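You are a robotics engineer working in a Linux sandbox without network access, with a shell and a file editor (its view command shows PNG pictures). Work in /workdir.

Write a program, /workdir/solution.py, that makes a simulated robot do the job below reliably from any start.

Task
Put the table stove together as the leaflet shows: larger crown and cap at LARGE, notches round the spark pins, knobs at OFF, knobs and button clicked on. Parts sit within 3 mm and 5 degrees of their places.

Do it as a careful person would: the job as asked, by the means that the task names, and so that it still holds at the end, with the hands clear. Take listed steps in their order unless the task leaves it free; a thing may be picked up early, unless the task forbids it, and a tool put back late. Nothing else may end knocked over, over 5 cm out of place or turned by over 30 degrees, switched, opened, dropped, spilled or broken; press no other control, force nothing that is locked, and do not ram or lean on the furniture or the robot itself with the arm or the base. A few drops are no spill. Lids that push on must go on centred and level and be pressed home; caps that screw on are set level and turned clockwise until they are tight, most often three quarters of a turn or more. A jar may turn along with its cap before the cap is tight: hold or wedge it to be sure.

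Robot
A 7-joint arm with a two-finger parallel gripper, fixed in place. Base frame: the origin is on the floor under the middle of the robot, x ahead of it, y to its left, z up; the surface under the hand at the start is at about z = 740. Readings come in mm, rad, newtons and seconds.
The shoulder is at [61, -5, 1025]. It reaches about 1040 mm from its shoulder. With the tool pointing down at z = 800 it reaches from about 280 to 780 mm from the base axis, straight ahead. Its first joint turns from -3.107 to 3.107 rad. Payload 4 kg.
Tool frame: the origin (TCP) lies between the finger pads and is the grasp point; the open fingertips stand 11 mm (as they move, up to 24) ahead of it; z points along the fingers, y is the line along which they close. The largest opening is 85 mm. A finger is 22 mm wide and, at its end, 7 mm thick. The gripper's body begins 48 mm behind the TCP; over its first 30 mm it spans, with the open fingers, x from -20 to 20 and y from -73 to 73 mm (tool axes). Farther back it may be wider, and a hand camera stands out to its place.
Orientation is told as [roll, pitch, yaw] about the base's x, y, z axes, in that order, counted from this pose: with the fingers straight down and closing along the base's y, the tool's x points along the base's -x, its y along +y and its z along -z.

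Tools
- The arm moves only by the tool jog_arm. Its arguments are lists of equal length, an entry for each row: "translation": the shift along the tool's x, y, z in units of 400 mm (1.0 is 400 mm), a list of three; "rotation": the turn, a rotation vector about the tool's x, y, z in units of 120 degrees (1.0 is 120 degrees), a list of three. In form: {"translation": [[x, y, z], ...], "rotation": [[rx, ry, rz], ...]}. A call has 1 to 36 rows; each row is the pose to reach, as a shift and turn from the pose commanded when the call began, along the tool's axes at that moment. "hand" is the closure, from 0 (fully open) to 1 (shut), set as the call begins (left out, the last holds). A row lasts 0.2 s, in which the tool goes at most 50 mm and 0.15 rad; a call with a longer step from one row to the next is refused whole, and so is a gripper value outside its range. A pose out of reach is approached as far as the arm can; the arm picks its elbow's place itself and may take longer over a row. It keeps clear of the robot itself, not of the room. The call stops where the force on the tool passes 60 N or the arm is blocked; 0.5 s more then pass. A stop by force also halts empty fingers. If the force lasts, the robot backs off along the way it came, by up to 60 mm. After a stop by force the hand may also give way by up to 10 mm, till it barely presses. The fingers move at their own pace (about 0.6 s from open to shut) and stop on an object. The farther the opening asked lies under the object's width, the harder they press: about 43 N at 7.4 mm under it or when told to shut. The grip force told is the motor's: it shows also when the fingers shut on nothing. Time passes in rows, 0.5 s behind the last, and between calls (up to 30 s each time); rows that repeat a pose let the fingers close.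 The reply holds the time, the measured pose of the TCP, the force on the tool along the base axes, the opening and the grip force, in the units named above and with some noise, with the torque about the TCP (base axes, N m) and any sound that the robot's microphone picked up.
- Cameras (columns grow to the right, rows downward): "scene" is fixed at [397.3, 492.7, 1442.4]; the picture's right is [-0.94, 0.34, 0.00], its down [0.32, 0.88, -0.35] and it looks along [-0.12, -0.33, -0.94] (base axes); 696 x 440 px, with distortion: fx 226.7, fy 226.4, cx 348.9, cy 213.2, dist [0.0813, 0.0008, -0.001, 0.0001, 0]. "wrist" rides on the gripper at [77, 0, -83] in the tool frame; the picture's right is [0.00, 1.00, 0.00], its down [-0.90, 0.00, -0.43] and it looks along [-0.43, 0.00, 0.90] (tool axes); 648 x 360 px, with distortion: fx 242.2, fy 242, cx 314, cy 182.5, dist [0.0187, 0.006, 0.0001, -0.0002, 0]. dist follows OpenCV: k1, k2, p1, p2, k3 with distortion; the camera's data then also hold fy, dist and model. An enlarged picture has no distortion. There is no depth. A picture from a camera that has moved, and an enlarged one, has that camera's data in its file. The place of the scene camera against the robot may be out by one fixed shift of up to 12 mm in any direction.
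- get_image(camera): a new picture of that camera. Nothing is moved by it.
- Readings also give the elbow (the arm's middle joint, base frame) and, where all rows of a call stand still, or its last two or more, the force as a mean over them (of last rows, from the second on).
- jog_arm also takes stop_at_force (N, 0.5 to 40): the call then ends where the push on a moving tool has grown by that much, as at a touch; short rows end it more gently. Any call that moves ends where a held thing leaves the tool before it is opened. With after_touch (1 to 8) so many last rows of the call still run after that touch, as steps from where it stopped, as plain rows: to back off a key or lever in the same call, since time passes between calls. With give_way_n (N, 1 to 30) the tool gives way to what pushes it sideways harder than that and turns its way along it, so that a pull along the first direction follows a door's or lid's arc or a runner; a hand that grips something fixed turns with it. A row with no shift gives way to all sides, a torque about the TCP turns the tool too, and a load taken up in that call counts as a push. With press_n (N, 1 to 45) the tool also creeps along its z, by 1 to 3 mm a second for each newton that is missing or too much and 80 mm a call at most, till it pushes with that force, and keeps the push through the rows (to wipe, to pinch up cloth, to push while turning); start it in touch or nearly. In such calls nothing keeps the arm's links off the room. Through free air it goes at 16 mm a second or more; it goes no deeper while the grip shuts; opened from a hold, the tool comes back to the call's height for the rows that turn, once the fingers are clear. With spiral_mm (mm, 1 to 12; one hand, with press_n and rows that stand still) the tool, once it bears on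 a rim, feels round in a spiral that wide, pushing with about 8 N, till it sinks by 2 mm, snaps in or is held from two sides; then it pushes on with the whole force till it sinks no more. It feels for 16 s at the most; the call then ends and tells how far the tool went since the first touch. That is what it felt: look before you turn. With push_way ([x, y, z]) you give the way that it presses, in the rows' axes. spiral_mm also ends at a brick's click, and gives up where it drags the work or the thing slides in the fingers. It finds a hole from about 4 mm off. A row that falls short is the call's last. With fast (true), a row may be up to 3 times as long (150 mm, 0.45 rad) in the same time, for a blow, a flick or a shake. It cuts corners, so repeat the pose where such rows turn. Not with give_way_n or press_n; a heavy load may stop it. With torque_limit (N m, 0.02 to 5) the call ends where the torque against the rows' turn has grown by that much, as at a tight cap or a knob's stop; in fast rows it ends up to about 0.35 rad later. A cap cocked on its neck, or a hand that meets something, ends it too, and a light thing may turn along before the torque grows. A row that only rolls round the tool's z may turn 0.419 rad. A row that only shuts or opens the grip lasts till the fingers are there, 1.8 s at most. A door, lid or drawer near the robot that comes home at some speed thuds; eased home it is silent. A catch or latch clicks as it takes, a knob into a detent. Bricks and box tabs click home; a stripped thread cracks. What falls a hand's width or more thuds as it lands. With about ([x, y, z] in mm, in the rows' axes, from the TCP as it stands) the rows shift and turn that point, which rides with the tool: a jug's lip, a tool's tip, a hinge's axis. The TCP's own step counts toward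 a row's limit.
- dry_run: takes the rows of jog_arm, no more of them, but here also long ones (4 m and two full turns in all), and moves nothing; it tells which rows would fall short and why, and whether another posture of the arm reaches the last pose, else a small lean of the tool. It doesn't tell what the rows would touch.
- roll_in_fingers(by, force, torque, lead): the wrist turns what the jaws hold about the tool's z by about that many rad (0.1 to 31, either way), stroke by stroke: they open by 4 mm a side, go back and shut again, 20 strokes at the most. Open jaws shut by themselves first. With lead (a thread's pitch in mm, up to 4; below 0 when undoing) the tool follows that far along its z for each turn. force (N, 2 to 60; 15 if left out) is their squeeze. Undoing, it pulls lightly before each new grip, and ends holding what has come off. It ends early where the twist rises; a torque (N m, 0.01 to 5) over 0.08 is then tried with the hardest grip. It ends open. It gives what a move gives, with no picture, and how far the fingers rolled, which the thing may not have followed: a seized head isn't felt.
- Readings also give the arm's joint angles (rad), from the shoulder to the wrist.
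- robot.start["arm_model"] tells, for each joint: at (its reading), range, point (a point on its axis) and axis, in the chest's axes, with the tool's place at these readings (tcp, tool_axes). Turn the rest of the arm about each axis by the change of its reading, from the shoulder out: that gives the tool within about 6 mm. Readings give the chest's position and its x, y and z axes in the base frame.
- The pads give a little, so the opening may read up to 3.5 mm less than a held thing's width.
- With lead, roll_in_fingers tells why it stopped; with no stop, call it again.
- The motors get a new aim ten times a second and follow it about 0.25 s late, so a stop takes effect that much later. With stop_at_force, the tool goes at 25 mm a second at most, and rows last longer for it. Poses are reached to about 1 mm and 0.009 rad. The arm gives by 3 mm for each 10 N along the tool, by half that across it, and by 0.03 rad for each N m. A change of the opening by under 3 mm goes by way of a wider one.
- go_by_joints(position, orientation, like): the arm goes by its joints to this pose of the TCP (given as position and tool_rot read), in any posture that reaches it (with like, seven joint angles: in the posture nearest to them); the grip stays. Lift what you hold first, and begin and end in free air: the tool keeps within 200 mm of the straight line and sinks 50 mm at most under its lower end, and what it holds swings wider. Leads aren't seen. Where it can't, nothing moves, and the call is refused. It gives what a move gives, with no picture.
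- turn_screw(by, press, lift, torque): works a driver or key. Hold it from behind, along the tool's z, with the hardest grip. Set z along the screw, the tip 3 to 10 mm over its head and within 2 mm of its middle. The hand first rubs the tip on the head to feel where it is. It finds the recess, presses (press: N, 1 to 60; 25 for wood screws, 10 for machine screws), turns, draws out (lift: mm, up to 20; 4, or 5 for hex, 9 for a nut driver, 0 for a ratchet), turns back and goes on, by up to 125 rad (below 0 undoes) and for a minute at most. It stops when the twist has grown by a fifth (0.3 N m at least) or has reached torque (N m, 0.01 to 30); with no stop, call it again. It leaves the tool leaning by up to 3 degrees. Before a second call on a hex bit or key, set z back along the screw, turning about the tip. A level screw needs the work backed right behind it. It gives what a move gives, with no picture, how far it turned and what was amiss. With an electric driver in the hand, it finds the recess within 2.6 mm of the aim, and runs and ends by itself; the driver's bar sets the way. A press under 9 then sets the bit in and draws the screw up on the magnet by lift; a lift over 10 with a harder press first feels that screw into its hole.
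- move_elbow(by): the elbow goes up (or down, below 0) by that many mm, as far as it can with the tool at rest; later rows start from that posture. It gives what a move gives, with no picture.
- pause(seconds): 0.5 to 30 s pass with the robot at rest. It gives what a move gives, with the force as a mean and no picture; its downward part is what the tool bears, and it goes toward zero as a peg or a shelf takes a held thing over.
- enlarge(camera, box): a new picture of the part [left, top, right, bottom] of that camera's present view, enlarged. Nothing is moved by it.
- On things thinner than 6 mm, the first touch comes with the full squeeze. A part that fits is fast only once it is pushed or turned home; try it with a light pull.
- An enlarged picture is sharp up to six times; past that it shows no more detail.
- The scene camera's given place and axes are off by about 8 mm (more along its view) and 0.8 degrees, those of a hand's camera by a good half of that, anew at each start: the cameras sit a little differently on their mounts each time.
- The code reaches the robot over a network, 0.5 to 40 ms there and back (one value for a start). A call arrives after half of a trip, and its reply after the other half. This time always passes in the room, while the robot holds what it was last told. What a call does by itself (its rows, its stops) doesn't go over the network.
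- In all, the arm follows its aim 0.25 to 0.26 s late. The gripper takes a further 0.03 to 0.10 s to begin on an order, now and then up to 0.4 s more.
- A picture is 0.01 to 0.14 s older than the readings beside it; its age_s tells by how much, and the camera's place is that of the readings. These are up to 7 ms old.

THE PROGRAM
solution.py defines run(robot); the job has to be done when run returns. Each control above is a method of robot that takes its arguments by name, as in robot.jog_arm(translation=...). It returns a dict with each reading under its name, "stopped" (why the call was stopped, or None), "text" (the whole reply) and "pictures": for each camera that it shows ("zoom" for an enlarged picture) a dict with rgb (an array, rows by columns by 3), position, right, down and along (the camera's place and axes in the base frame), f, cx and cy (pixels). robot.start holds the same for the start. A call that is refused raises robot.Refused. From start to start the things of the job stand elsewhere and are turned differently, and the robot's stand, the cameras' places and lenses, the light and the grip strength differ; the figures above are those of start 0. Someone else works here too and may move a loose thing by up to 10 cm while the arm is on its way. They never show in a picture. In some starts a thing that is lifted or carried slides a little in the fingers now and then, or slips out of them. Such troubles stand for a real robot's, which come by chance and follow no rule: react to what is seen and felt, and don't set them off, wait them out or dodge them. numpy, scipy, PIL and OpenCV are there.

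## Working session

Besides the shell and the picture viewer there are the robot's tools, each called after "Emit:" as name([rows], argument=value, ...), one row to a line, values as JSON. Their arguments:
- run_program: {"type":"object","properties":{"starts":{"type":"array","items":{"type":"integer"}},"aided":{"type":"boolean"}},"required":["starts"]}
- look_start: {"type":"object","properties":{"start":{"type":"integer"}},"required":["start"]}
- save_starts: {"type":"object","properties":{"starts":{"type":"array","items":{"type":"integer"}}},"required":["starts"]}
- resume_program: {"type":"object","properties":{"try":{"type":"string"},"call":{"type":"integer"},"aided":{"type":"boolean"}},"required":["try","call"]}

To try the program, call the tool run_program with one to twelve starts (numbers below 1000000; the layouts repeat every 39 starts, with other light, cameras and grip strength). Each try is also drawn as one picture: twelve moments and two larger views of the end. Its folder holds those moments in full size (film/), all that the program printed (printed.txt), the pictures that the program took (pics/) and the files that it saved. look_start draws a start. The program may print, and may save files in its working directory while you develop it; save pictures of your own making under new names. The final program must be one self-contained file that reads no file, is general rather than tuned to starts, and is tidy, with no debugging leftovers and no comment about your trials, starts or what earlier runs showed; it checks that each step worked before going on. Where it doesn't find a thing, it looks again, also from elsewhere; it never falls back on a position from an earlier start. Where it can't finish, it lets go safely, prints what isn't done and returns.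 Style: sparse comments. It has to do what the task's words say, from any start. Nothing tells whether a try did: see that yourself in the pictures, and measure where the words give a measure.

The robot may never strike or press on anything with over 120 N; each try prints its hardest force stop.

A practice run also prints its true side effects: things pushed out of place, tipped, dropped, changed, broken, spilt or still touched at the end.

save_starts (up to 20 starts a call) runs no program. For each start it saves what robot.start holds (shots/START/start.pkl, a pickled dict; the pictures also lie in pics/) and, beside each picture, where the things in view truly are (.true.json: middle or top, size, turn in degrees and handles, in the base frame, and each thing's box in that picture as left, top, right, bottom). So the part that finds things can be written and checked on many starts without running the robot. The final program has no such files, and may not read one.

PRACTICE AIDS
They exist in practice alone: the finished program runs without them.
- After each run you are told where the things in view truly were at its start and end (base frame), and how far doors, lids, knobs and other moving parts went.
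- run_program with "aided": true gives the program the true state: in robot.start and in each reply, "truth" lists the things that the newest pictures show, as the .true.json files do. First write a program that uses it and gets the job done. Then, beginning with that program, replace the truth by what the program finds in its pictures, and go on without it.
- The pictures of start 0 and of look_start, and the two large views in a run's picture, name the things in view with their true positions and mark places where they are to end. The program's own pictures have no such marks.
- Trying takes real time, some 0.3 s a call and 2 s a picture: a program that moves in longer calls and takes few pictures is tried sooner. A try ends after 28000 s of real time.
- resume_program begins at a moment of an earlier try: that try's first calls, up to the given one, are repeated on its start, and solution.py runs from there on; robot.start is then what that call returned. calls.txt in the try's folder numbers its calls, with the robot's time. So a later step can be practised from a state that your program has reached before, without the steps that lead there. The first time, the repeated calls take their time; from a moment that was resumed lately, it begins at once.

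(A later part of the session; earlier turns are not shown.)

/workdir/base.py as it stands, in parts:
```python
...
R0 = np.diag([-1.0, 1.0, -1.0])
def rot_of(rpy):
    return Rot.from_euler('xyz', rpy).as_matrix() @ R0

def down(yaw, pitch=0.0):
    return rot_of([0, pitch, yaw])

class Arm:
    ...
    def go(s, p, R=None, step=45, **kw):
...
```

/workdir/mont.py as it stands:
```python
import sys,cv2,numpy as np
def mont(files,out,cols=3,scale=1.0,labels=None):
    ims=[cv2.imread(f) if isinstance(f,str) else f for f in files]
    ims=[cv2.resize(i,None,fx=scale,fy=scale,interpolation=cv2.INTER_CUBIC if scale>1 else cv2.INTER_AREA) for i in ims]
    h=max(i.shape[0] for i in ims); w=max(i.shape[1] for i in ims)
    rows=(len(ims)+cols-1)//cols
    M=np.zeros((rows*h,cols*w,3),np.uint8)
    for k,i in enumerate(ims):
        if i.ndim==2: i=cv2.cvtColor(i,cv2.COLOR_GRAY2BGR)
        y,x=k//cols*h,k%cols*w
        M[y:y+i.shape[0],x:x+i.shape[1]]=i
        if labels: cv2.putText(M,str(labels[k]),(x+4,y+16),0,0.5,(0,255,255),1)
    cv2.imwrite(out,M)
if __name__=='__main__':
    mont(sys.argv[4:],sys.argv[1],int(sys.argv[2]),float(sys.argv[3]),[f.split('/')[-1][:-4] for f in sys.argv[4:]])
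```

Emit:
run_program(starts=[0])

```text
start 0: the program ran to its end; ended at 4 s after 12 calls; force stops 0; side effects: none; picture: runs/004_start0/film.png
truly, at the start (base frame, mm): table stove middle [445.0, 84.0, 780.0], turned -89.0 degrees; drip pan middle [361.0, 550.0, 751.0], turned -90.0 degrees; large notched crown middle [698.0, 349.0, 750.0], turned -27.0 degrees; large flame cap middle [493.0, 377.0, 750.0], turned -90.0 degrees; square pan support middle [541.0, 527.0, 767.0], turned -90.0 degrees; knob bezel middle [405.0, 370.0, 753.0], turned -90.0 degrees; drip pan middle [352.0, -405.0, 751.0], turned 39.0 degrees; small notched crown middle [673.0, -226.0, 750.0], turned 169.0 degrees; small flame cap middle [539.0, -224.0, 750.0], turned -122.0 degrees; square pan support middle [540.0, -364.0, 767.0], turned -89.0 degrees; knob bezel middle [403.0, -208.0, 753.0], turned -89.0 degrees; pointer knob middle [410.0, 433.0, 756.0], turned -148.0 degrees; pointer knob middle [344.0, -210.0, 756.0], turned 75.0 degrees; spark button middle [414.0, -276.0, 751.0], turned 110.0 degrees; small burner tray middle [464.0, -313.0, 745.0], turned -89.0 degrees; stove leaflet middle [774.0, 68.0, 873.0], turned -85.0 degrees
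truly, at the end (base frame, mm): table stove middle [445.0, 84.0, 780.0], turned -89.0 degrees; drip pan middle [361.0, 550.0, 751.0], turned -90.0 degrees; large notched crown middle [698.0, 349.0, 750.0], turned -27.0 degrees; large flame cap middle [493.0, 377.0, 750.0], turned -90.0 degrees; square pan support middle [541.0, 527.0, 767.0], turned -90.0 degrees; knob bezel middle [405.0, 370.0, 753.0], turned -90.0 degrees; drip pan middle [352.0, -405.0, 751.0], turned 39.0 degrees; small notched crown middle [673.0, -226.0, 750.0], turned 169.0 degrees; small flame cap middle [539.0, -224.0, 750.0], turned -122.0 degrees; square pan support middle [540.0, -364.0, 767.0], turned -89.0 degrees; knob bezel middle [403.0, -208.0, 753.0], turned -89.0 degrees; pointer knob middle [410.0, 433.0, 756.0], turned -148.0 degrees; pointer knob middle [344.0, -210.0, 756.0], turned 75.0 degrees; spark button middle [414.0, -276.0, 751.0], turned 110.0 degrees; stove leaflet middle [774.0, 68.0, 873.0], turned -85.0 degrees
time_s: 1.9
position: [562.1, 76.4, 1048.2]
tool_rot: [-0.001, -0.501, -0.002]
contact_force: [-0.1, -0.4, 0.0]
ft_torque: [-0.01, 0.01, -0.01]
opening: 85.5
grip_force: 0.1
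joint angles: [1.059, 0.244, 1.056, 1.817, -0.269, 0.712, -3.054]
elbow: [120.0, 88.0, 1431.2]
joints allow a turn about the tool's z of: [0.698, -6.283]
chest position: [-0.1, -0.1, 1024.7]
chest axes: [[1.0, 0.0, 0.0], [0.0, 1.0, 0.0], [0.0, 0.0, 1.0]]
dict_keys(['stopped', 'text', 'time_s', 'position', 'tool_rot', 'contact_force', 'ft_torque', 'opening', 'grip_force', 'joint angles', 'elbow', "joints allow a turn about the tool's z of", 'chest position', 'chest axes', 'pictures']) dict_keys([])
[ 560.   80. 1050.] taken
[ 400.   80. 1020.] taken
```

```bash
cd /workdir; ls runs/004_start0 runs/004_start0/pics; cat runs/004_start0/calls.txt; cat runs/004_start0/pics/002*.json;  python3 -c "
import cv2,glob
for f in sorted(glob.glob('runs/004_start0/pics/*.png')): print(f,cv2.imread(f).shape)"
```

```text
runs/004_start0:
calls.txt
film
film.png
pics
printed.txt
solution.py

runs/004_start0/pics:
000_scene.json
000_scene.png
000_wrist.json
000_wrist.png
002_wrist.json
002_wrist.png
003_zoom.json
003_zoom.png
004_zoom.json
004_zoom.png
005_zoom.json
005_zoom.png
006_zoom.json
006_zoom.png
008_wrist.json
008_wrist.png
009_zoom.json
009_zoom.png
010_zoom.json
010_zoom.png
011_zoom.json
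011_zoom.png
012_zoom.json
012_zoom.png
1 1.9 s jog_arm
2 1.9 s get_image
3 1.9 s enlarge
4 2.0 s enlarge
5 2.0 s enlarge
6 2.0 s enlarge
7 3.9 s jog_arm
8 3.9 s get_image
9 3.9 s enlarge
10 3.9 s enlarge
11 3.9 s enlarge
12 3.9 s enlarge
{"position": [454.2, 77.1, 1084.1], "right": [0.0017, 1.0, -0.0019], "down": [0.586, 0.0005, 0.8102], "along": [0.8102, -0.0025, -0.586], "f": 242.2, "cx": 314.0, "cy": 182.5, "fy": 242.0, "dist": [0.0187, 0.006, 0.0001, -0.0002, 0], "model": "radial", "age_s": 0.039}runs/004_start0/pics/000_scene.png (440, 696, 3)
runs/004_start0/pics/000_wrist.png (360, 648, 3)
runs/004_start0/pics/002_wrist.png (360, 648, 3)
runs/004_start0/pics/003_zoom.png (359, 648, 3)
runs/004_start0/pics/004_zoom.png (359, 648, 3)
runs/004_start0/pics/005_zoom.png (359, 648, 3)
runs/004_start0/pics/006_zoom.png (359, 648, 3)
runs/004_start0/pics/008_wrist.png (360, 648, 3)
runs/004_start0/pics/009_zoom.png (359, 648, 3)
runs/004_start0/pics/010_zoom.png (359, 648, 3)
runs/004_start0/pics/011_zoom.png (359, 648, 3)
runs/004_start0/pics/012_zoom.png (359, 648, 3)
```

View /workdir/runs/004_start0/film.png

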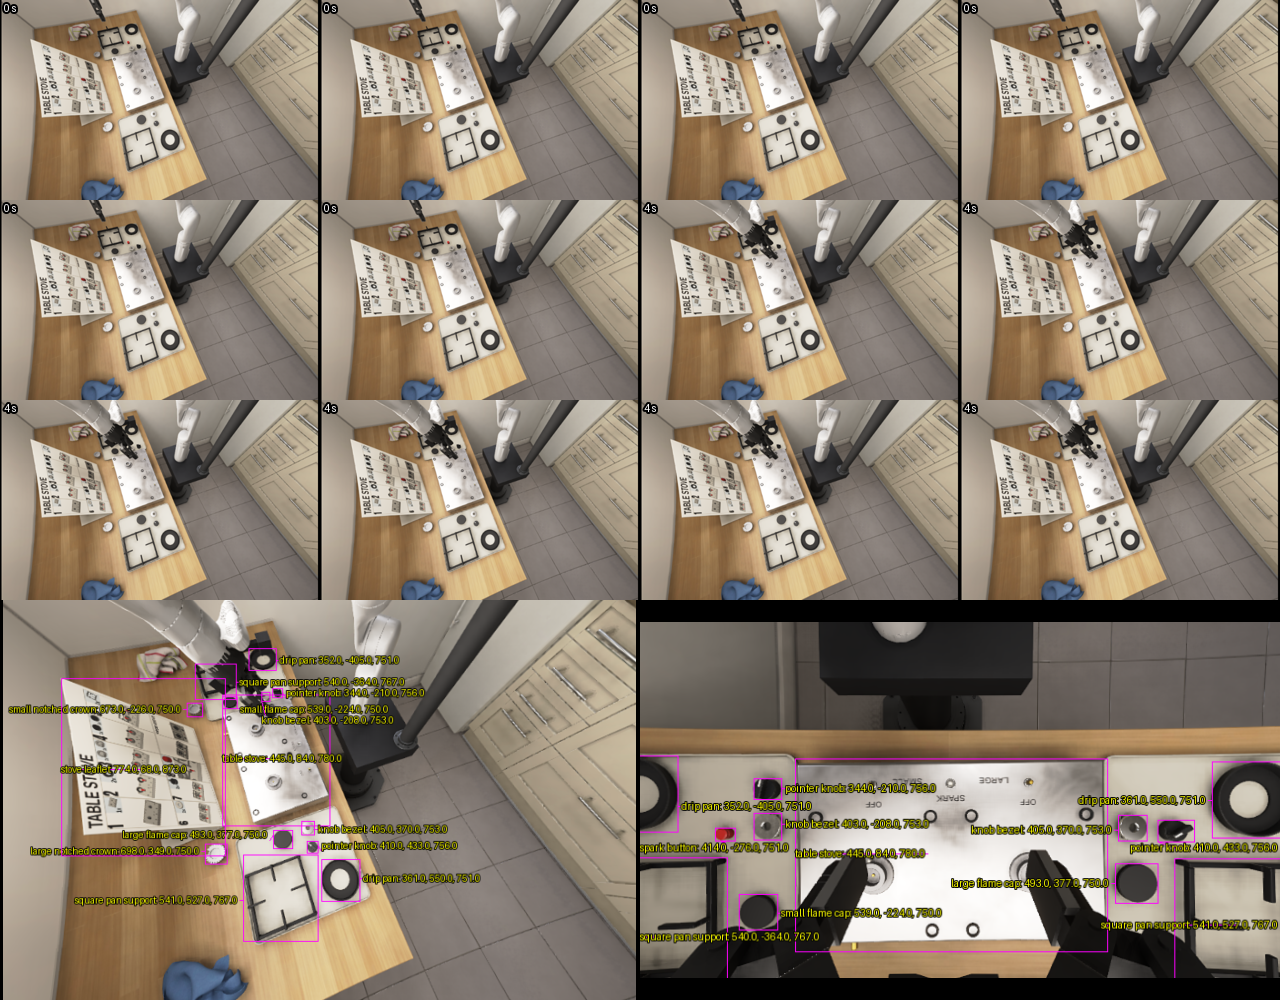

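```bash
cd /workdir; python3 -c "
from mont import mont
import cv2
d='runs/004_start0/pics/'
mont([cv2.rotate(cv2.imread(d+f'{k:03d}_zoom.png'),cv2.ROTATE_180) for k in (6,5,4,3)]+[cv2.rotate(cv2.imread(d+'002_wrist.png'),cv2.ROTATE_180)],'v/m1.png',2,1.3)
mont([cv2.rotate(cv2.imread(d+f'{k:03d}_zoom.png'),cv2.ROTATE_180) for k in (12,11,10,9)],'v/m2.png',2,1.3)
"
```

```text
(no output)
```

View /workdir/v/m1.png

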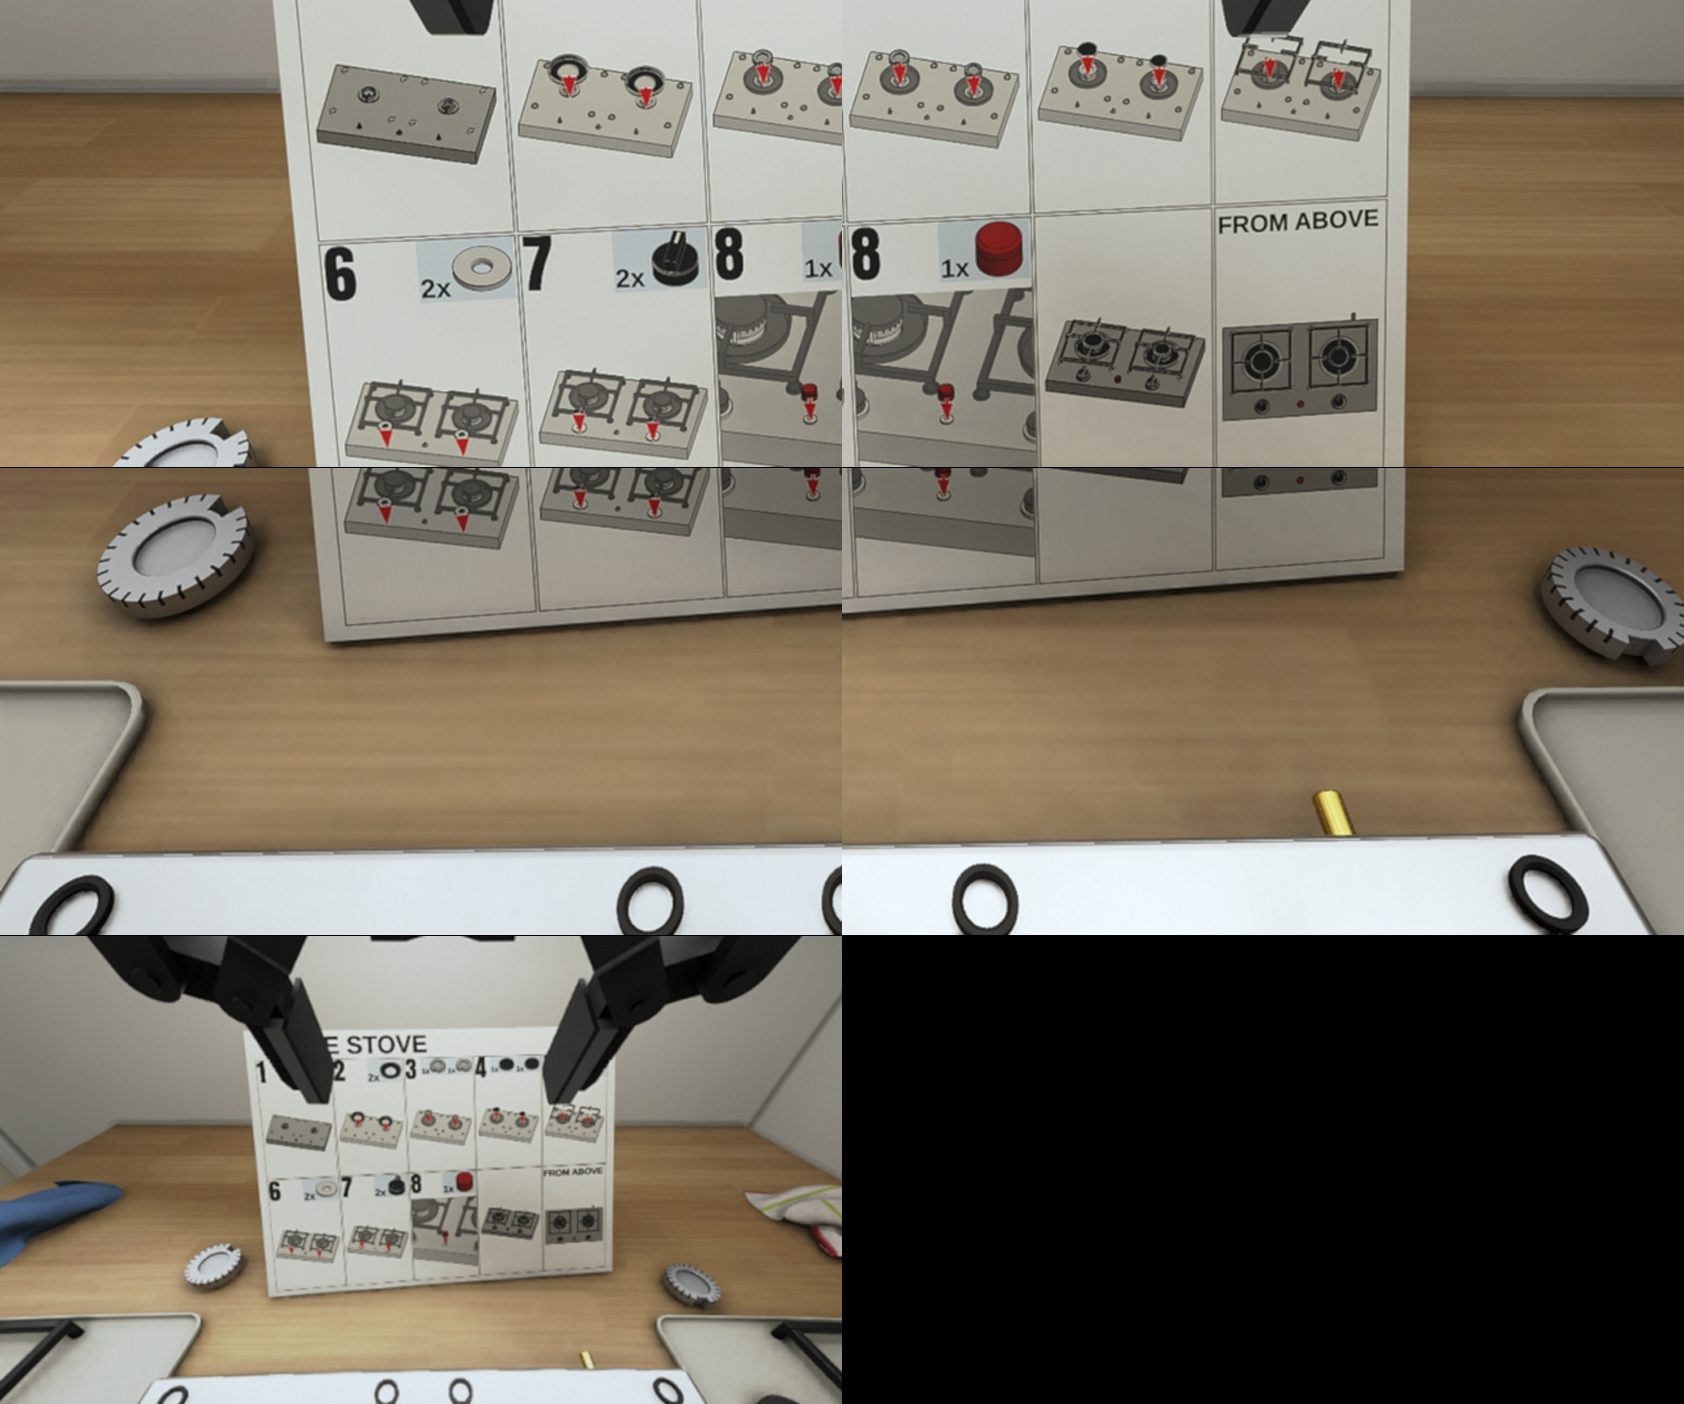

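View /workdir/v/m2.png

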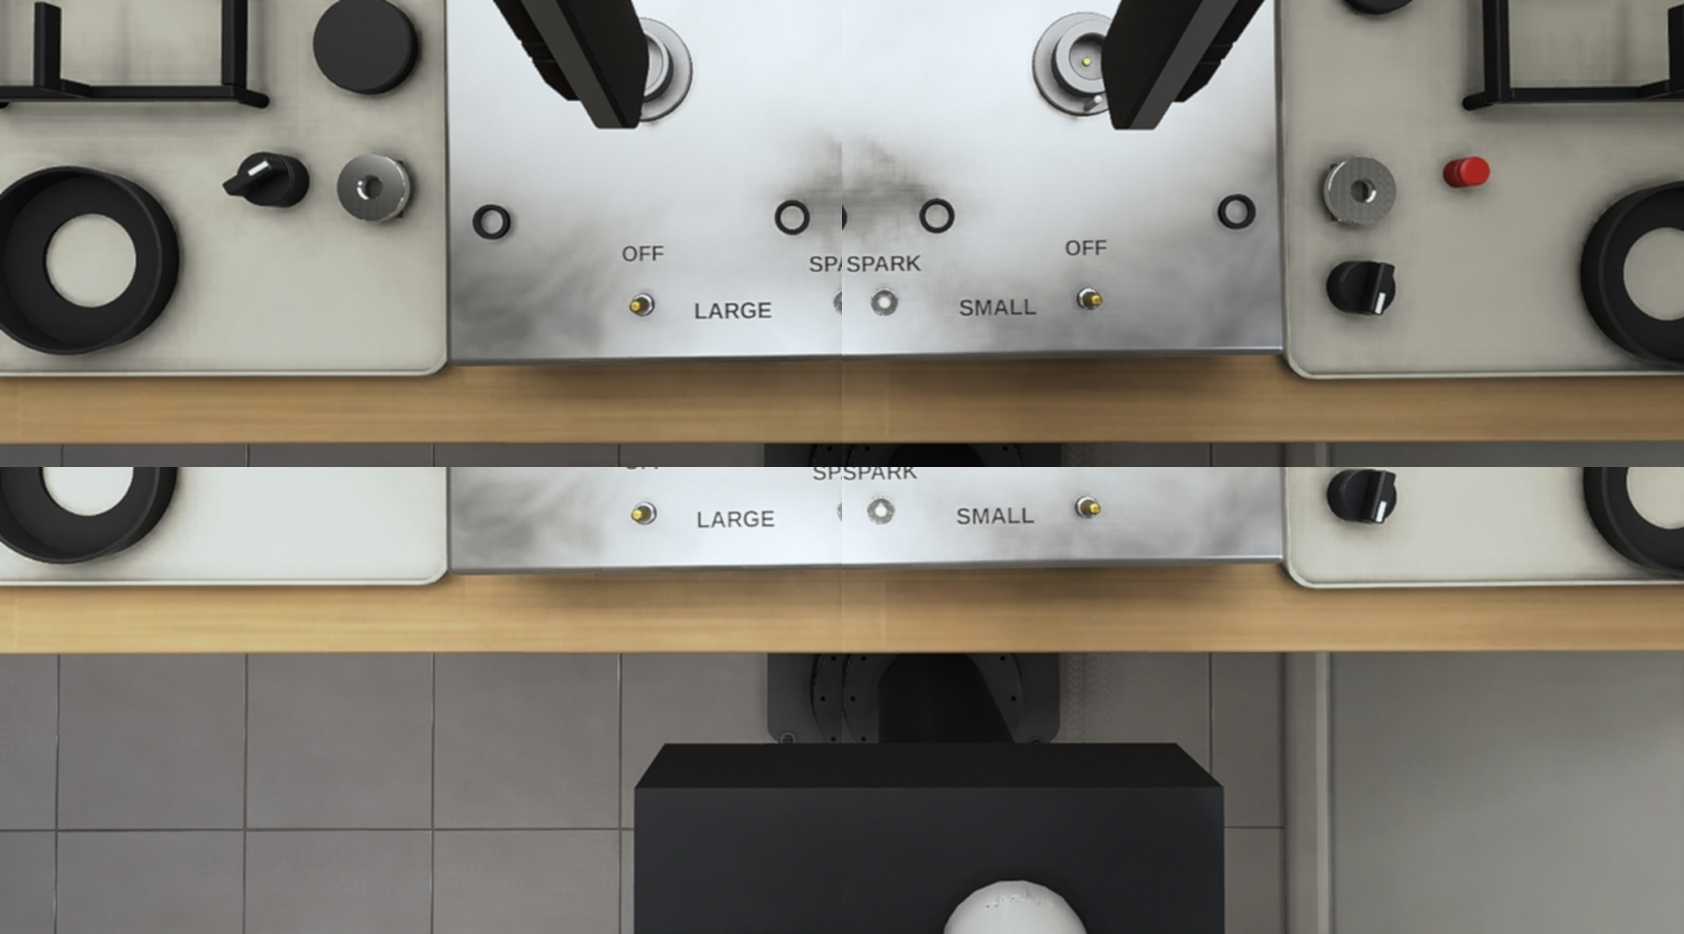

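```bash
cd /workdir; cat >> base.py <<'E'

CAM = np.array([77.0, 0, -83])
ALONG = np.array([-0.43, 0, 0.9028])

def project(pic, P):
    d = np.asarray(P, float) - pic['position']
    z = d @ pic['along']
    x, y = d @ pic['right'] / z, d @ pic['down'] / z
    k = pic.get('dist')
    if k is not None:
        r2 = x * x + y * y
        g = 1 + k[0] * r2 + k[1] * r2 * r2
        x, y = x * g + 2 * k[2] * x * y + k[3] * (r2 + 2 * x * x), y * g + k[2] * (r2 + 2 * y * y) + 2 * k[3] * x * y
    return np.stack([pic['cx'] + pic['f'] * x, pic['cy'] + pic.get('fy', pic['f']) * y], -1)

def peek(a, P, dist, yaw, pitch, zoom, up=0.25):
    R = down(yaw, pitch)
    ray = R @ (ALONG + up * np.array([0.9028, 0, 0.43])); ray /= np.linalg.norm(ray)
    p = np.array(P) - dist * ray - R @ CAM
    a.go([a.p[0], a.p[1], max(a.p[2], p[2], 900)])
    a.go([p[0], p[1], a.p[2]], R)
    r = a.go(p, R)
    d = np.array(P) - (np.array(r['position']) + rot_of(r['tool_rot']) @ CAM)
    d = rot_of(r['tool_rot']).T @ d
    z = d @ ALONG
    u, v = 314 + 242 * d[1] / z, 182 + 242 * (d @ np.array([-0.9028, 0, -0.43])) / z
    w, h = 324 / zoom, 180 / zoom
    u = np.clip(u, w, 648 - w); v = np.clip(v, h, 360 - h)
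    print(P, p.round(), r['position'])
    return a.r.enlarge(camera='wrist', box=[int(u - w), int(v - h), int(u + w), int(v + h)])
E
cat base.py > solution.py; cat >> solution.py <<'E'

def run(robot):
    a = Arm(robot)
    r = a.go([560, 80, 1050], down(0, -0.5), hand=1)
    robot.get_image(camera='wrist')
    for b in ([330,215,450,285],[230,215,350,285],[170,215,290,285],[160,115,280,185]): robot.enlarge(camera='wrist', box=b)
    a.go(a.p, hand=0)
    for P in ([485,188,830],[485,-20,830],[345,188,830],[345,84,825]):
        peek(a,P,170,0,0.15,4)
        peek(a,P,200,0,-0.75,5)
    for P in ([698,349,750],[493,377,750],[405,370,750],[410,433,755],[361,550,750],[541,527,765]):
        big = P[1]>500
        peek(a,P,250 if big else 170,0.6,0.15,1.5 if big else 3)
        peek(a,P,330 if big else 260,0.8,-0.75,2.5 if big else 5.5)
E
```

```text
(no output)
```

Emit:
run_program(starts=[0])

```text
start 0: the program ran to its end; ended at 91 s after 87 calls; force stops 0; side effects: none; picture: runs/005_start0/film.png
truly, at the start (base frame, mm): table stove middle [445.0, 84.0, 780.0], turned -89.0 degrees; drip pan middle [361.0, 550.0, 751.0], turned -90.0 degrees; large notched crown middle [698.0, 349.0, 750.0], turned -27.0 degrees; large flame cap middle [493.0, 377.0, 750.0], turned -90.0 degrees; square pan support middle [541.0, 527.0, 767.0], turned -90.0 degrees; knob bezel middle [405.0, 370.0, 753.0], turned -90.0 degrees; drip pan middle [352.0, -405.0, 751.0], turned 39.0 degrees; small notched crown middle [673.0, -226.0, 750.0], turned 169.0 degrees; small flame cap middle [539.0, -224.0, 750.0], turned -122.0 degrees; square pan support middle [540.0, -364.0, 767.0], turned -89.0 degrees; knob bezel middle [403.0, -208.0,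 753.0], turned -89.0 degrees; pointer knob middle [410.0, 433.0, 756.0], turned -148.0 degrees; pointer knob middle [344.0, -210.0, 756.0], turned 75.0 degrees; spark button middle [414.0, -276.0, 751.0], turned 110.0 degrees; small burner tray middle [464.0, -313.0, 745.0], turned -89.0 degrees; stove leaflet middle [774.0, 68.0, 873.0], turned -85.0 degrees
truly, at the end (base frame, mm): table stove middle [445.0, 84.0, 780.0], turned -89.0 degrees; drip pan middle [360.0, 552.0, 751.0], turned -90.0 degrees; large notched crown middle [698.0, 349.0, 750.0], turned -27.0 degrees; large flame cap middle [493.0, 377.0, 750.0], turned -90.0 degrees; square pan support middle [541.0, 527.0, 767.0], turned -90.0 degrees; knob bezel middle [405.0, 370.0, 753.0], turned -90.0 degrees; drip pan middle [352.0, -405.0, 751.0], turned 39.0 degrees; small notched crown middle [673.0, -226.0, 750.0], turned 169.0 degrees; small flame cap middle [539.0, -224.0, 750.0], turned -122.0 degrees; square pan support middle [540.0, -364.0, 767.0], turned -89.0 degrees; knob bezel middle [403.0, -208.0, 753.0], turned -89.0 degrees; pointer knob middle [410.0, 433.0, 756.0], turned -148.0 degrees; pointer knob middle [344.0, -210.0, 756.0], turned 75.0 degrees; spark button middle [414.0, -276.0, 751.0], turned 110.0 degrees; large burner tray middle [465.0, 475.0, 745.0], turned -90.0 degrees
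[485, 188, 830] [540. 188. 906.] [540.3, 186.5, 905.2]
[485, 188, 830] [435. 188. 938.] [435.7, 187.5, 938.1]
[485, -20, 830] [540. -20. 906.] [538.2, -20.7, 906.2]
[485, -20, 830] [435. -20. 938.] [445.7, -20.1, 936.8]
[345, 188, 830] [400. 188. 906.] [412.5, 186.1, 908.3]
[345, 188, 830] [295. 188. 938.] [307.9, 189.1, 951.1]
[345, 84, 825] [400.  84. 901.] [409.2, 81.1, 904.5]
[345, 84, 825] [295.  84. 933.] [331.2, 83.9, 944.0]
[698, 349, 750] [744. 380. 826.] [646.2, 307.8, 752.9]
[698, 349, 750] [629. 278. 893.] [520.7, 220.6, 813.7]
[493, 377, 750] [539. 408. 826.] [448.5, 367.4, 765.4]
[493, 377, 750] [424. 306. 893.] [343.4, 296.0, 826.7]
[405, 370, 750] [451. 401. 826.] [375.3, 380.9, 758.1]
[405, 370, 750] [336. 299. 893.] [269.0, 313.3, 844.4]
[410, 433, 755] [456. 464. 831.] [399.0, 442.3, 756.9]
stopped stopped in row 2: the held thing left the tool; the commanded pose is now the measured one
[410, 433, 755] [341. 362. 898.] [342.2, 358.8, 899.1]
[361, 550, 750] [403. 579. 906.] [396.2, 551.8, 903.7]
[361, 550, 750] [253. 439. 934.] [248.9, 409.6, 895.2]
[541, 527, 765] [583. 556. 921.] [542.0, 522.2, 917.8]
[541, 527, 765] [433. 416. 949.] [398.5, 370.9, 900.6]
```

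```bash
cd /workdir; python3 -c "
from mont import mont
import cv2,glob
F=sorted(glob.glob('runs/005_start0/pics/*zoom.png'))
print(F)
R=lambda f:cv2.rotate(cv2.imread(f),cv2.ROTATE_180)
mont([R(f) for f in F[:4]],'v/m1.png',2,1.0)
mont([R(f) for f in F[4:12]],'v/m2.png',2,1.0)
"
```

```text
['runs/005_start0/pics/003_zoom.png', 'runs/005_start0/pics/004_zoom.png', 'runs/005_start0/pics/005_zoom.png', 'runs/005_start0/pics/006_zoom.png', 'runs/005_start0/pics/012_zoom.png', 'runs/005_start0/pics/016_zoom.png', 'runs/005_start0/pics/021_zoom.png', 'runs/005_start0/pics/026_zoom.png', 'runs/005_start0/pics/030_zoom.png', 'runs/005_start0/pics/035_zoom.png', 'runs/005_start0/pics/040_zoom.png', 'runs/005_start0/pics/044_zoom.png', 'runs/005_start0/pics/049_zoom.png', 'runs/005_start0/pics/054_zoom.png', 'runs/005_start0/pics/058_zoom.png', 'runs/005_start0/pics/063_zoom.png', 'runs/005_start0/pics/068_zoom.png', 'runs/005_start0/pics/073_zoom.png', 'runs/005_start0/pics/077_zoom.png', 'runs/005_start0/pics/082_zoom.png', 'runs/005_start0/pics/087_zoom.png', 'runs/005_start0/pics/092_zoom.png', 'runs/005_start0/pics/097_zoom.png', 'runs/005_start0/pics/102_zoom.png']
```

View /workdir/v/m1.png

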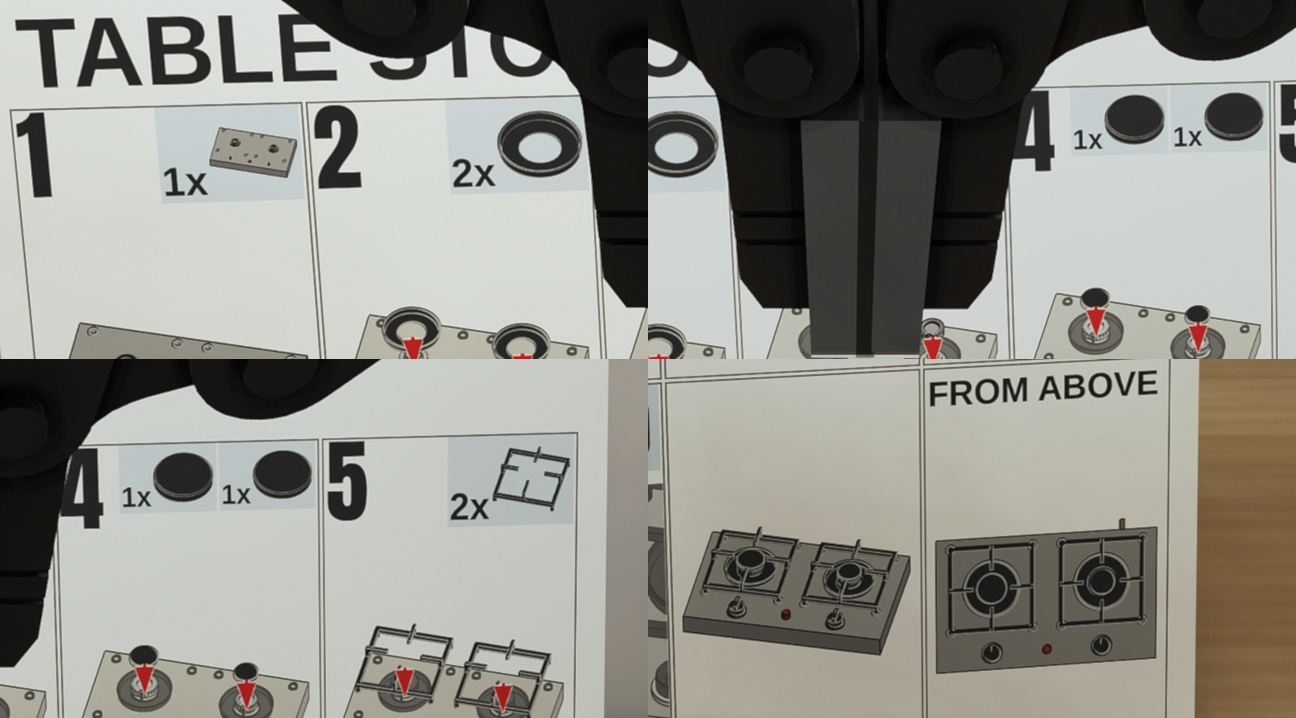

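View /workdir/v/m2.png

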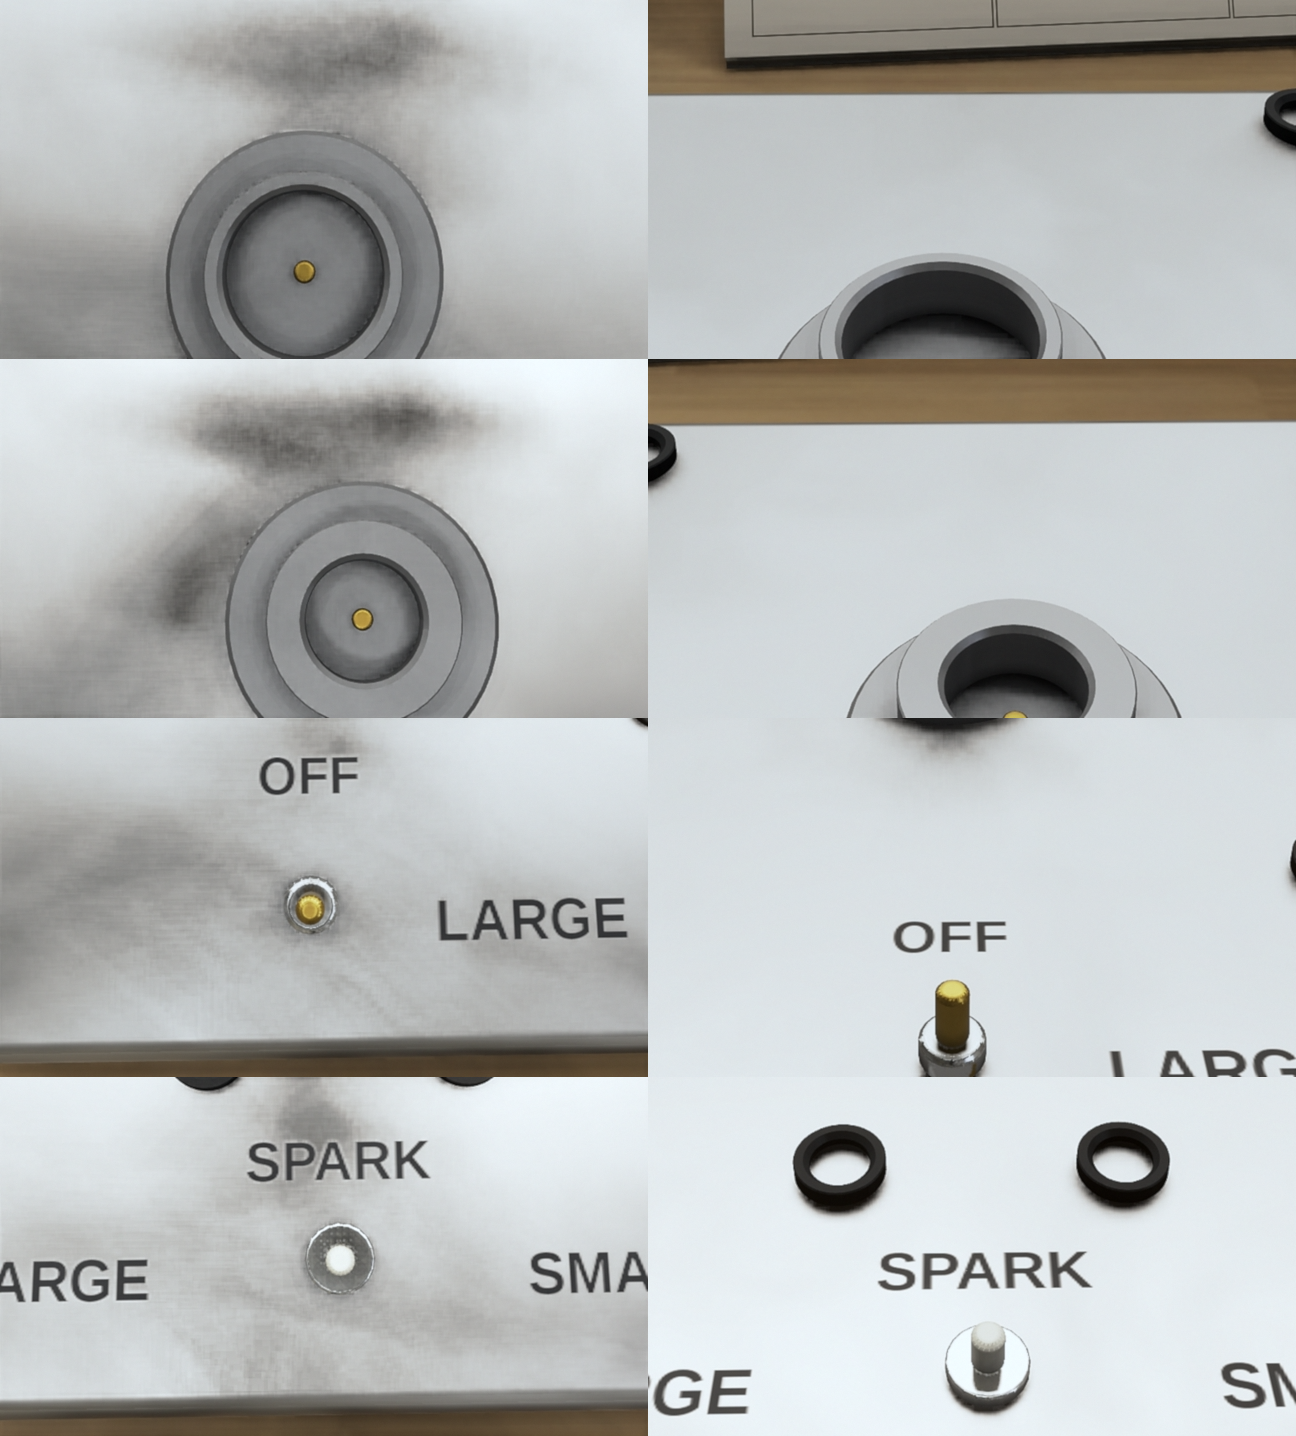

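```bash
cd /workdir; cat > kin.py <<'E'
import pickle, numpy as np
from scipy.spatial.transform import Rotation as Rot
from base import *
d=pickle.load(open('shots/0/start.pkl','rb'))
M=d['arm_model']
def fk(q,M=M,chest=np.array([0,0,1024.8])):
    R=np.eye(3); t=np.zeros(3); pts=[];axs=[]
    for a,p,q0,qi in zip(M['axis'],M['point'],M['at'],q):
        a=np.array(a)/np.linalg.norm(a); p=np.array(p)
        pts.append(R@p+t+chest); axs.append(R@a)
        Q=Rot.from_rotvec(a*(qi-q0)).as_matrix()
        t=t+R@(p-Q@p); R=R@Q
    return R@np.array(M['tcp'])+t+chest, R@np.array(M['tool_axes']).T, np.array(pts), np.array(axs)
if __name__=='__main__':
    np.set_printoptions(precision=3,suppress=True)
    for x in fk(np.zeros(7)): print(x)
    for s in range(0,39,2):
        e=pickle.load(open(f'shots/{s}/start.pkl','rb'))
        p,R,_,_=fk(e['joint angles']); print(s,e['joint angles'],p-e['position'],Rot.from_matrix(R@R0.T).as_rotvec())
E
python3 kin.py
cat base.py > solution.py; cat >> solution.py <<'E'

def run(robot):
    a = Arm(robot)
    r = robot.go_by_joints(position=[450,80,1050], orientation=[0,0,0], like=[-0.2,0.4,0,1.4,0,1.4,-1.57]); print(r['text'])
    a.p=np.array([450,80,1050.]); a.R=down(0)
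    for p,R in [([540,188,950],down(0,0.15)),([435,188,950],down(0,-0.75)),([300,188,950],down(0,-0.75)),([300,188,950],down(0,0)),([300,0,950],down(0,0)),([450,0,950],down(0,0)),([450,0,950],down(1.5,0)),([450,0,950],down(2.5,0)),([450,0,950],down(0,0)),([820,0,1100],down(0,0)),([450,0,1100],down(0,0))]:
        r=a.go(p,R); print('->',p, r['text'],'\n')
    print(robot.dry_run(translation=[[-1.2,0,0.5]],rotation=[[0,0,0]]))
E
```

```text
[  59.92     1.438 2069.338]
[[-1. -0. -0.]
 [ 0. -1. -0.]
 [-0. -0.  1.]]
[[  60.       0.     896.4  ]
 [  60.      -5.334 1024.8  ]
 [  60.034  -11.767 1235.161]
 [  60.029   -5.414 1445.543]
 [  59.989    0.968 1653.962]
 [  59.988    1.176 1759.838]
 [  59.977    1.352 1927.338]]
[[ 0.  0.  1.]
 [ 0.  1.  0.]
 [ 0.  0. -1.]
 [ 0.  1.  0.]
 [ 0. -0. -1.]
 [ 0.  1.  0.]
 [ 0.  0. -1.]]
0 [0.113, 0.431, 0.763, 1.408, -0.297, 1.417, -2.492] [ 0.328 -0.016  0.049] [-0.001 -0.002  0.001]
2 [-0.836, 0.274, 0.017, 1.56, -0.005, 1.307, -2.288] [-0.099 -0.261  0.462] [-0.    -0.001 -0.   ]
4 [-0.059, 0.192, -0.705, 1.517, 0.124, 1.48, 2.494] [-0.084 -0.582 -0.4  ] [-0.001  0.002  0.001]
6 [0.798, 0.349, -0.014, 1.473, 0.005, 1.318, 2.33] [-0.028 -0.169  0.356] [ 0.001 -0.001  0.001]
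8 [-1.124, 0.304, 0.019, 1.51, -0.005, 1.328, -1.998] [-0.867 -0.478 -0.06 ] [0.    0.001 0.   ]
10 [0.044, 0.407, 0.689, 1.494, -0.262, 1.335, -2.475] [ 0.132  0.241 -0.412] [0.001 0.    0.   ]
12 [0.328, 0.18, 0.637, 1.536, -0.106, 1.461, -2.829] [-0.15  -0.473 -0.025] [-0.001  0.    -0.   ]
14 [-1.068, 0.073, 0.023, 1.581, -0.002, 1.487, -2.051] [-0.082  0.     0.126] [-0.    -0.001 -0.001]
16 [2.168, -0.731, 1.358, 1.447, 0.735, 1.805, 2.468] [ 0.004 -0.487 -0.034] [ 0.     0.    -0.001]
18 [-0.534, 0.436, -1.222, 1.417, 0.408, 1.567, 2.487] [-0.35   0.159  0.172] [0.    0.    0.002]
20 [0.11, 0.454, -0.618, 1.421, 0.262, 1.349, 2.405] [-0.208  0.551  0.05 ] [0.002 0.001 0.001]
22 [-0.534, 0.429, -1.197, 1.442, 0.398, 1.536, 2.498] [-0.211  0.377  0.237] [ 0.001 -0.001  0.   ]
24 [-0.611, 0.436, -1.121, 1.585, 0.398, 1.374, 2.59] [-0.516 -0.298 -0.304] [-0.     0.001  0.001]
26 [1.007, 0.309, -0.054, 1.503, 0.017, 1.33, 2.079] [ 0.246 -0.117  0.019] [ 0. -0. -0.]
28 [2.246, -0.756, 1.47, 1.611, 0.752, 1.611, 2.365] [-0.593 -0.451 -0.352] [-0.  0. -0.]
30 [-0.705, 0.485, -1.426, 1.52, 0.48, 1.548, 2.428] [-0.244 -0.179  0.015] [ 0.    -0.001  0.   ]
32 [-0.51, 0.456, 0.304, 1.25, -0.133, 1.457, -2.34] [-0.443  0.066 -0.74 ] [0.001 0.001 0.002]
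34 [0.073, 0.398, 0.777, 1.393, -0.276, 1.461, -2.447] [-0.356 -0.517 -0.32 ] [-0.001  0.     0.   ]
36 [1.197, 0.349, -0.019, 1.403, 0.007, 1.389, 1.925] [ 0.421 -0.175  0.271] [ 0.001 -0.001 -0.001]
38 [-1.073, 0.075, 0.03, 1.578, -0.002, 1.489, -2.039] [-0.108 -0.15  -0.126] [ 0.     0.    -0.001]
```

Emit:
run_program(starts=[0])

```text
start 0: the program ran to its end; ended at 33 s after 14 calls; force stops 0; side effects: none; picture: runs/006_start0/film.png
truly, at the start (base frame, mm): table stove middle [445.0, 84.0, 780.0], turned -89.0 degrees; drip pan middle [361.0, 550.0, 751.0], turned -90.0 degrees; large notched crown middle [698.0, 349.0, 750.0], turned -27.0 degrees; large flame cap middle [493.0, 377.0, 750.0], turned -90.0 degrees; square pan support middle [541.0, 527.0, 767.0], turned -90.0 degrees; knob bezel middle [405.0, 370.0, 753.0], turned -90.0 degrees; drip pan middle [352.0, -405.0, 751.0], turned 39.0 degrees; small notched crown middle [673.0, -226.0, 750.0], turned 169.0 degrees; small flame cap middle [539.0, -224.0, 750.0], turned -122.0 degrees; square pan support middle [540.0, -364.0, 767.0], turned -89.0 degrees; knob bezel middle [403.0, -208.0, 753.0], turned -89.0 degrees; pointer knob middle [410.0, 433.0, 756.0], turned -148.0 degrees; pointer knob middle [344.0, -210.0, 756.0], turned 75.0 degrees; spark button middle [414.0, -276.0, 751.0], turned 110.0 degrees; small burner tray middle [464.0, -313.0, 745.0], turned -89.0 degrees; stove leaflet middle [774.0, 68.0, 873.0], turned -85.0 degrees
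truly, at the end (base frame, mm): table stove middle [445.0, 84.0, 780.0], turned -89.0 degrees; drip pan middle [361.0, 550.0, 751.0], turned -90.0 degrees; large notched crown middle [698.0, 349.0, 750.0], turned -27.0 degrees; large flame cap middle [493.0, 377.0, 750.0], turned -90.0 degrees; square pan support middle [541.0, 527.0, 767.0], turned -90.0 degrees; knob bezel middle [405.0, 370.0, 753.0], turned -90.0 degrees; drip pan middle [352.0, -405.0, 751.0], turned 39.0 degrees; small notched crown middle [673.0, -226.0, 750.0], turned 169.0 degrees; small flame cap middle [539.0, -224.0, 750.0], turned -122.0 degrees; square pan support middle [540.0, -364.0, 767.0], turned -89.0 degrees; knob bezel middle [403.0, -208.0, 753.0], turned -89.0 degrees; pointer knob middle [410.0, 433.0, 756.0], turned -148.0 degrees; pointer knob middle [344.0, -210.0, 756.0], turned 75.0 degrees; spark button middle [414.0, -276.0, 751.0], turned 110.0 degrees
n: [0.0, -0.1, 1024.7]
chest axes: [[1.0, 0.0, 0.0], [0.0, 1.0, 0.0], [0.0, 0.0, 1.0]] 

-> [450, 0, 950] time_s: 21.3
position: [466.6, -1.1, 951.4]
tool_rot: [0.004, -0.003, 2.499]
contact_force: [0.5, -0.9, -0.4]
ft_torque: [0.01, 0.0, 0.04]
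opening: 85.5
grip_force: 0.0
joint angles: [0.791, 0.532, 1.185, 1.803, -0.531, 1.182, -0.08]
elbow: [219.5, 149.6, 1383.6]
joints allow a turn about the tool's z of: [3.665, -3.665]
chest position: [0.0, -0.1, 1024.7]
chest axes: [[1.0, 0.0, 0.0], [0.0, 1.0, 0.0], [0.0, 0.0, 1.0]] 

-> [450, 0, 950] time_s: 25.9
position: [467.0, 0.7, 950.9]
tool_rot: [-0.003, -0.002, -0.002]
contact_force: [0.5, -0.4, -0.2]
ft_torque: [-0.03, 0.02, 0.03]
opening: 85.5
grip_force: 0.0
joint angles: [0.885, 0.97, 1.772, 1.81, -0.942, 1.592, -2.147]
elbow: [293.0, 263.8, 1259.0]
joints allow a turn about the tool's z of: [1.047, -6.109]
chest position: [0.0, -0.1, 1024.7]
chest axes: [[1.0, 0.0, 0.0], [0.0, 1.0, 0.0], [0.0, 0.0, 1.0]] 

-> [820, 0, 1100] time_s: 28.9
position: [712.2, 3.1, 1051.7]
tool_rot: [0.0, 0.0, 0.0]
contact_force: [0.5, 0.1, -0.1]
ft_torque: [0.0, 0.0, -0.02]
opening: 85.5
grip_force: 0.1
joint angles: [0.098, 1.068, 1.475, 0.162, -1.389, 2.051, -3.056]
elbow: [432.4, 22.3, 1221.4]
out of reach, approached as far as the arm can: row 7 (row 7: joint 6, 7 at its end (1 is at the shoulder); short by 42.0 mm and 0.0 rad)
joints allow a turn about the tool's z of: [0.0, -6.109]
chest position: [0.0, -0.1, 1024.7]
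chest axes: [[1.0, 0.0, 0.0], [0.0, 1.0, 0.0], [0.0, 0.0, 1.0]] 

-> [450, 0, 1100] time_s: 32.6
position: [346.4, 2.0, 1048.9]
tool_rot: [0.0, 0.002, 0.0]
contact_force: [-0.1, 0.6, -0.6]
ft_torque: [0.0, 0.04, 0.03]
opening: 85.5
grip_force: 0.1
joint angles: [1.279, 0.66, 2.098, 1.913, -0.557, 1.597, -2.231]
elbow: [149.3, 249.0, 1354.3]
joints allow a turn about the tool's z of: [1.222, -5.934]
chest position: [0.0, -0.1, 1024.7]
chest axes: [[1.0, 0.0, 0.0], [0.0, 1.0, 0.0], [0.0, 0.0, 1.0]] 

{'stopped': None, 'text': 'would fall short: row 1 (row 1: joint 7 at its end (1 is at the shoulder); short by 52.0 mm and 0.0 rad; no clear posture reaches the last pose from here; it does with the tool turned by [0.367, -0.367, 0.0] rad about the base axes)', 'would fall short': 'row 1 (row 1: joint 7 at its end (1 is at the shoulder); short by 52.0 mm and 0.0 rad; no clear posture reaches the last pose from here; it does with the tool turned by [0.367, -0.367, 0.0] rad about the base axes)', 'pictures': {}}
```

```bash
cd /workdir; grep -v -e chest -e force -e torque -e opening runs/006_start0/printed.txt | head -70
```

```text
time_s: 3.3
position: [449.8, 79.7, 1049.3]
tool_rot: [0.0, 0.002, -0.002]
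joint angles: [1.117, 0.433, 1.354, 1.621, -0.426, 1.436, -2.868]
elbow: [149.0, 158.0, 1403.2]
-> [540, 188, 950] time_s: 4.6
position: [542.7, 187.3, 948.1]
tool_rot: [-0.005, 0.152, 0.0]
joint angles: [0.838, 0.853, 1.077, 1.239, -0.703, 1.595, -2.986]
elbow: [280.6, 233.6, 1296.0]
joints allow a turn about the tool's z of: [0.175, -6.283]

-> [435, 188, 950] time_s: 6.6
position: [434.1, 187.6, 951.0]
tool_rot: [0.007, -0.75, -0.002]
joint angles: [1.962, 0.726, 1.723, 2.41, -1.452, 0.4, -2.342]
elbow: [-33.6, 263.8, 1334.7]
joints allow a turn about the tool's z of: [0.698, -0.873]

-> [300, 188, 950] time_s: 11.8
position: [318.9, 187.8, 949.4]
tool_rot: [0.002, -0.751, -0.002]
joint angles: [1.56, 1.721, 3.023, 2.532, -1.033, 2.049, -2.183]
elbow: [82.2, 416.5, 963.6]
out of reach, approached as far as the arm can: row 3 (row 3: joint 3, 4, 6 at its end (1 is at the shoulder); short by 17.0 mm and 0.0 rad)
joints allow a turn about the tool's z of: [0.873, -5.411]

-> [300, 188, 950] time_s: 13.5
position: [317.2, 188.9, 951.0]
tool_rot: [0.002, 0.003, 0.002]
joint angles: [1.489, 1.244, 2.215, 2.059, -0.942, 1.934, -2.342]
elbow: [112.2, 399.3, 1158.6]
joints allow a turn about the tool's z of: [0.698, -6.283]

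-> [300, 0, 950] time_s: 15.0
position: [314.9, -2.2, 949.4]
tool_rot: [0.007, 0.002, 0.0]
joint angles: [1.147, 0.862, 2.089, 2.227, -0.726, 1.478, -1.908]
elbow: [203.7, 287.9, 1294.9]
joints allow a turn about the tool's z of: [1.571, -5.934]

-> [450, 0, 950] time_s: 16.3
position: [467.7, -1.6, 951.3]
tool_rot: [-0.002, 0.007, 0.0]
joint angles: [0.873, 0.965, 1.759, 1.799, -0.934, 1.595, -2.15]
elbow: [295.0, 261.6, 1260.3]
joints allow a turn about the tool's z of: [1.047, -6.109]

-> [450, 0, 950] time_s: 19.1
position: [467.2, -0.4, 950.3]
tool_rot: [-0.002, 0.002, 1.499]
joint angles: [0.881, 0.7, 1.459, 1.81, -0.721, 1.314, -0.88]
elbow: [248.1, 205.5, 1342.8]
joints allow a turn about the tool's z of: [2.618, -4.712]

-> [450, 0, 950] time_s: 21.3
position: [466.6, -1.1, 951.4]
tool_rot: [0.004, -0.003, 2.499]
joint angles: [0.791, 0.532, 1.185, 1.803, -0.531, 1.182, -0.08]
elbow: [219.5, 149.6, 1383.6]
joints allow a turn about the tool's z of: [3.665, -3.665]

-> [450, 0, 950] time_s: 25.9
position: [467.0, 0.7, 950.9]
tool_rot: [-0.003, -0.002, -0.002]
joint angles: [0.885, 0.97, 1.772, 1.81, -0.942, 1.592, -2.147]
elbow: [293.0, 263.8, 1259.0]
joints allow a turn about the tool's z of: [1.047, -6.109]

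-> [820, 0, 1100] time_s: 28.9
```

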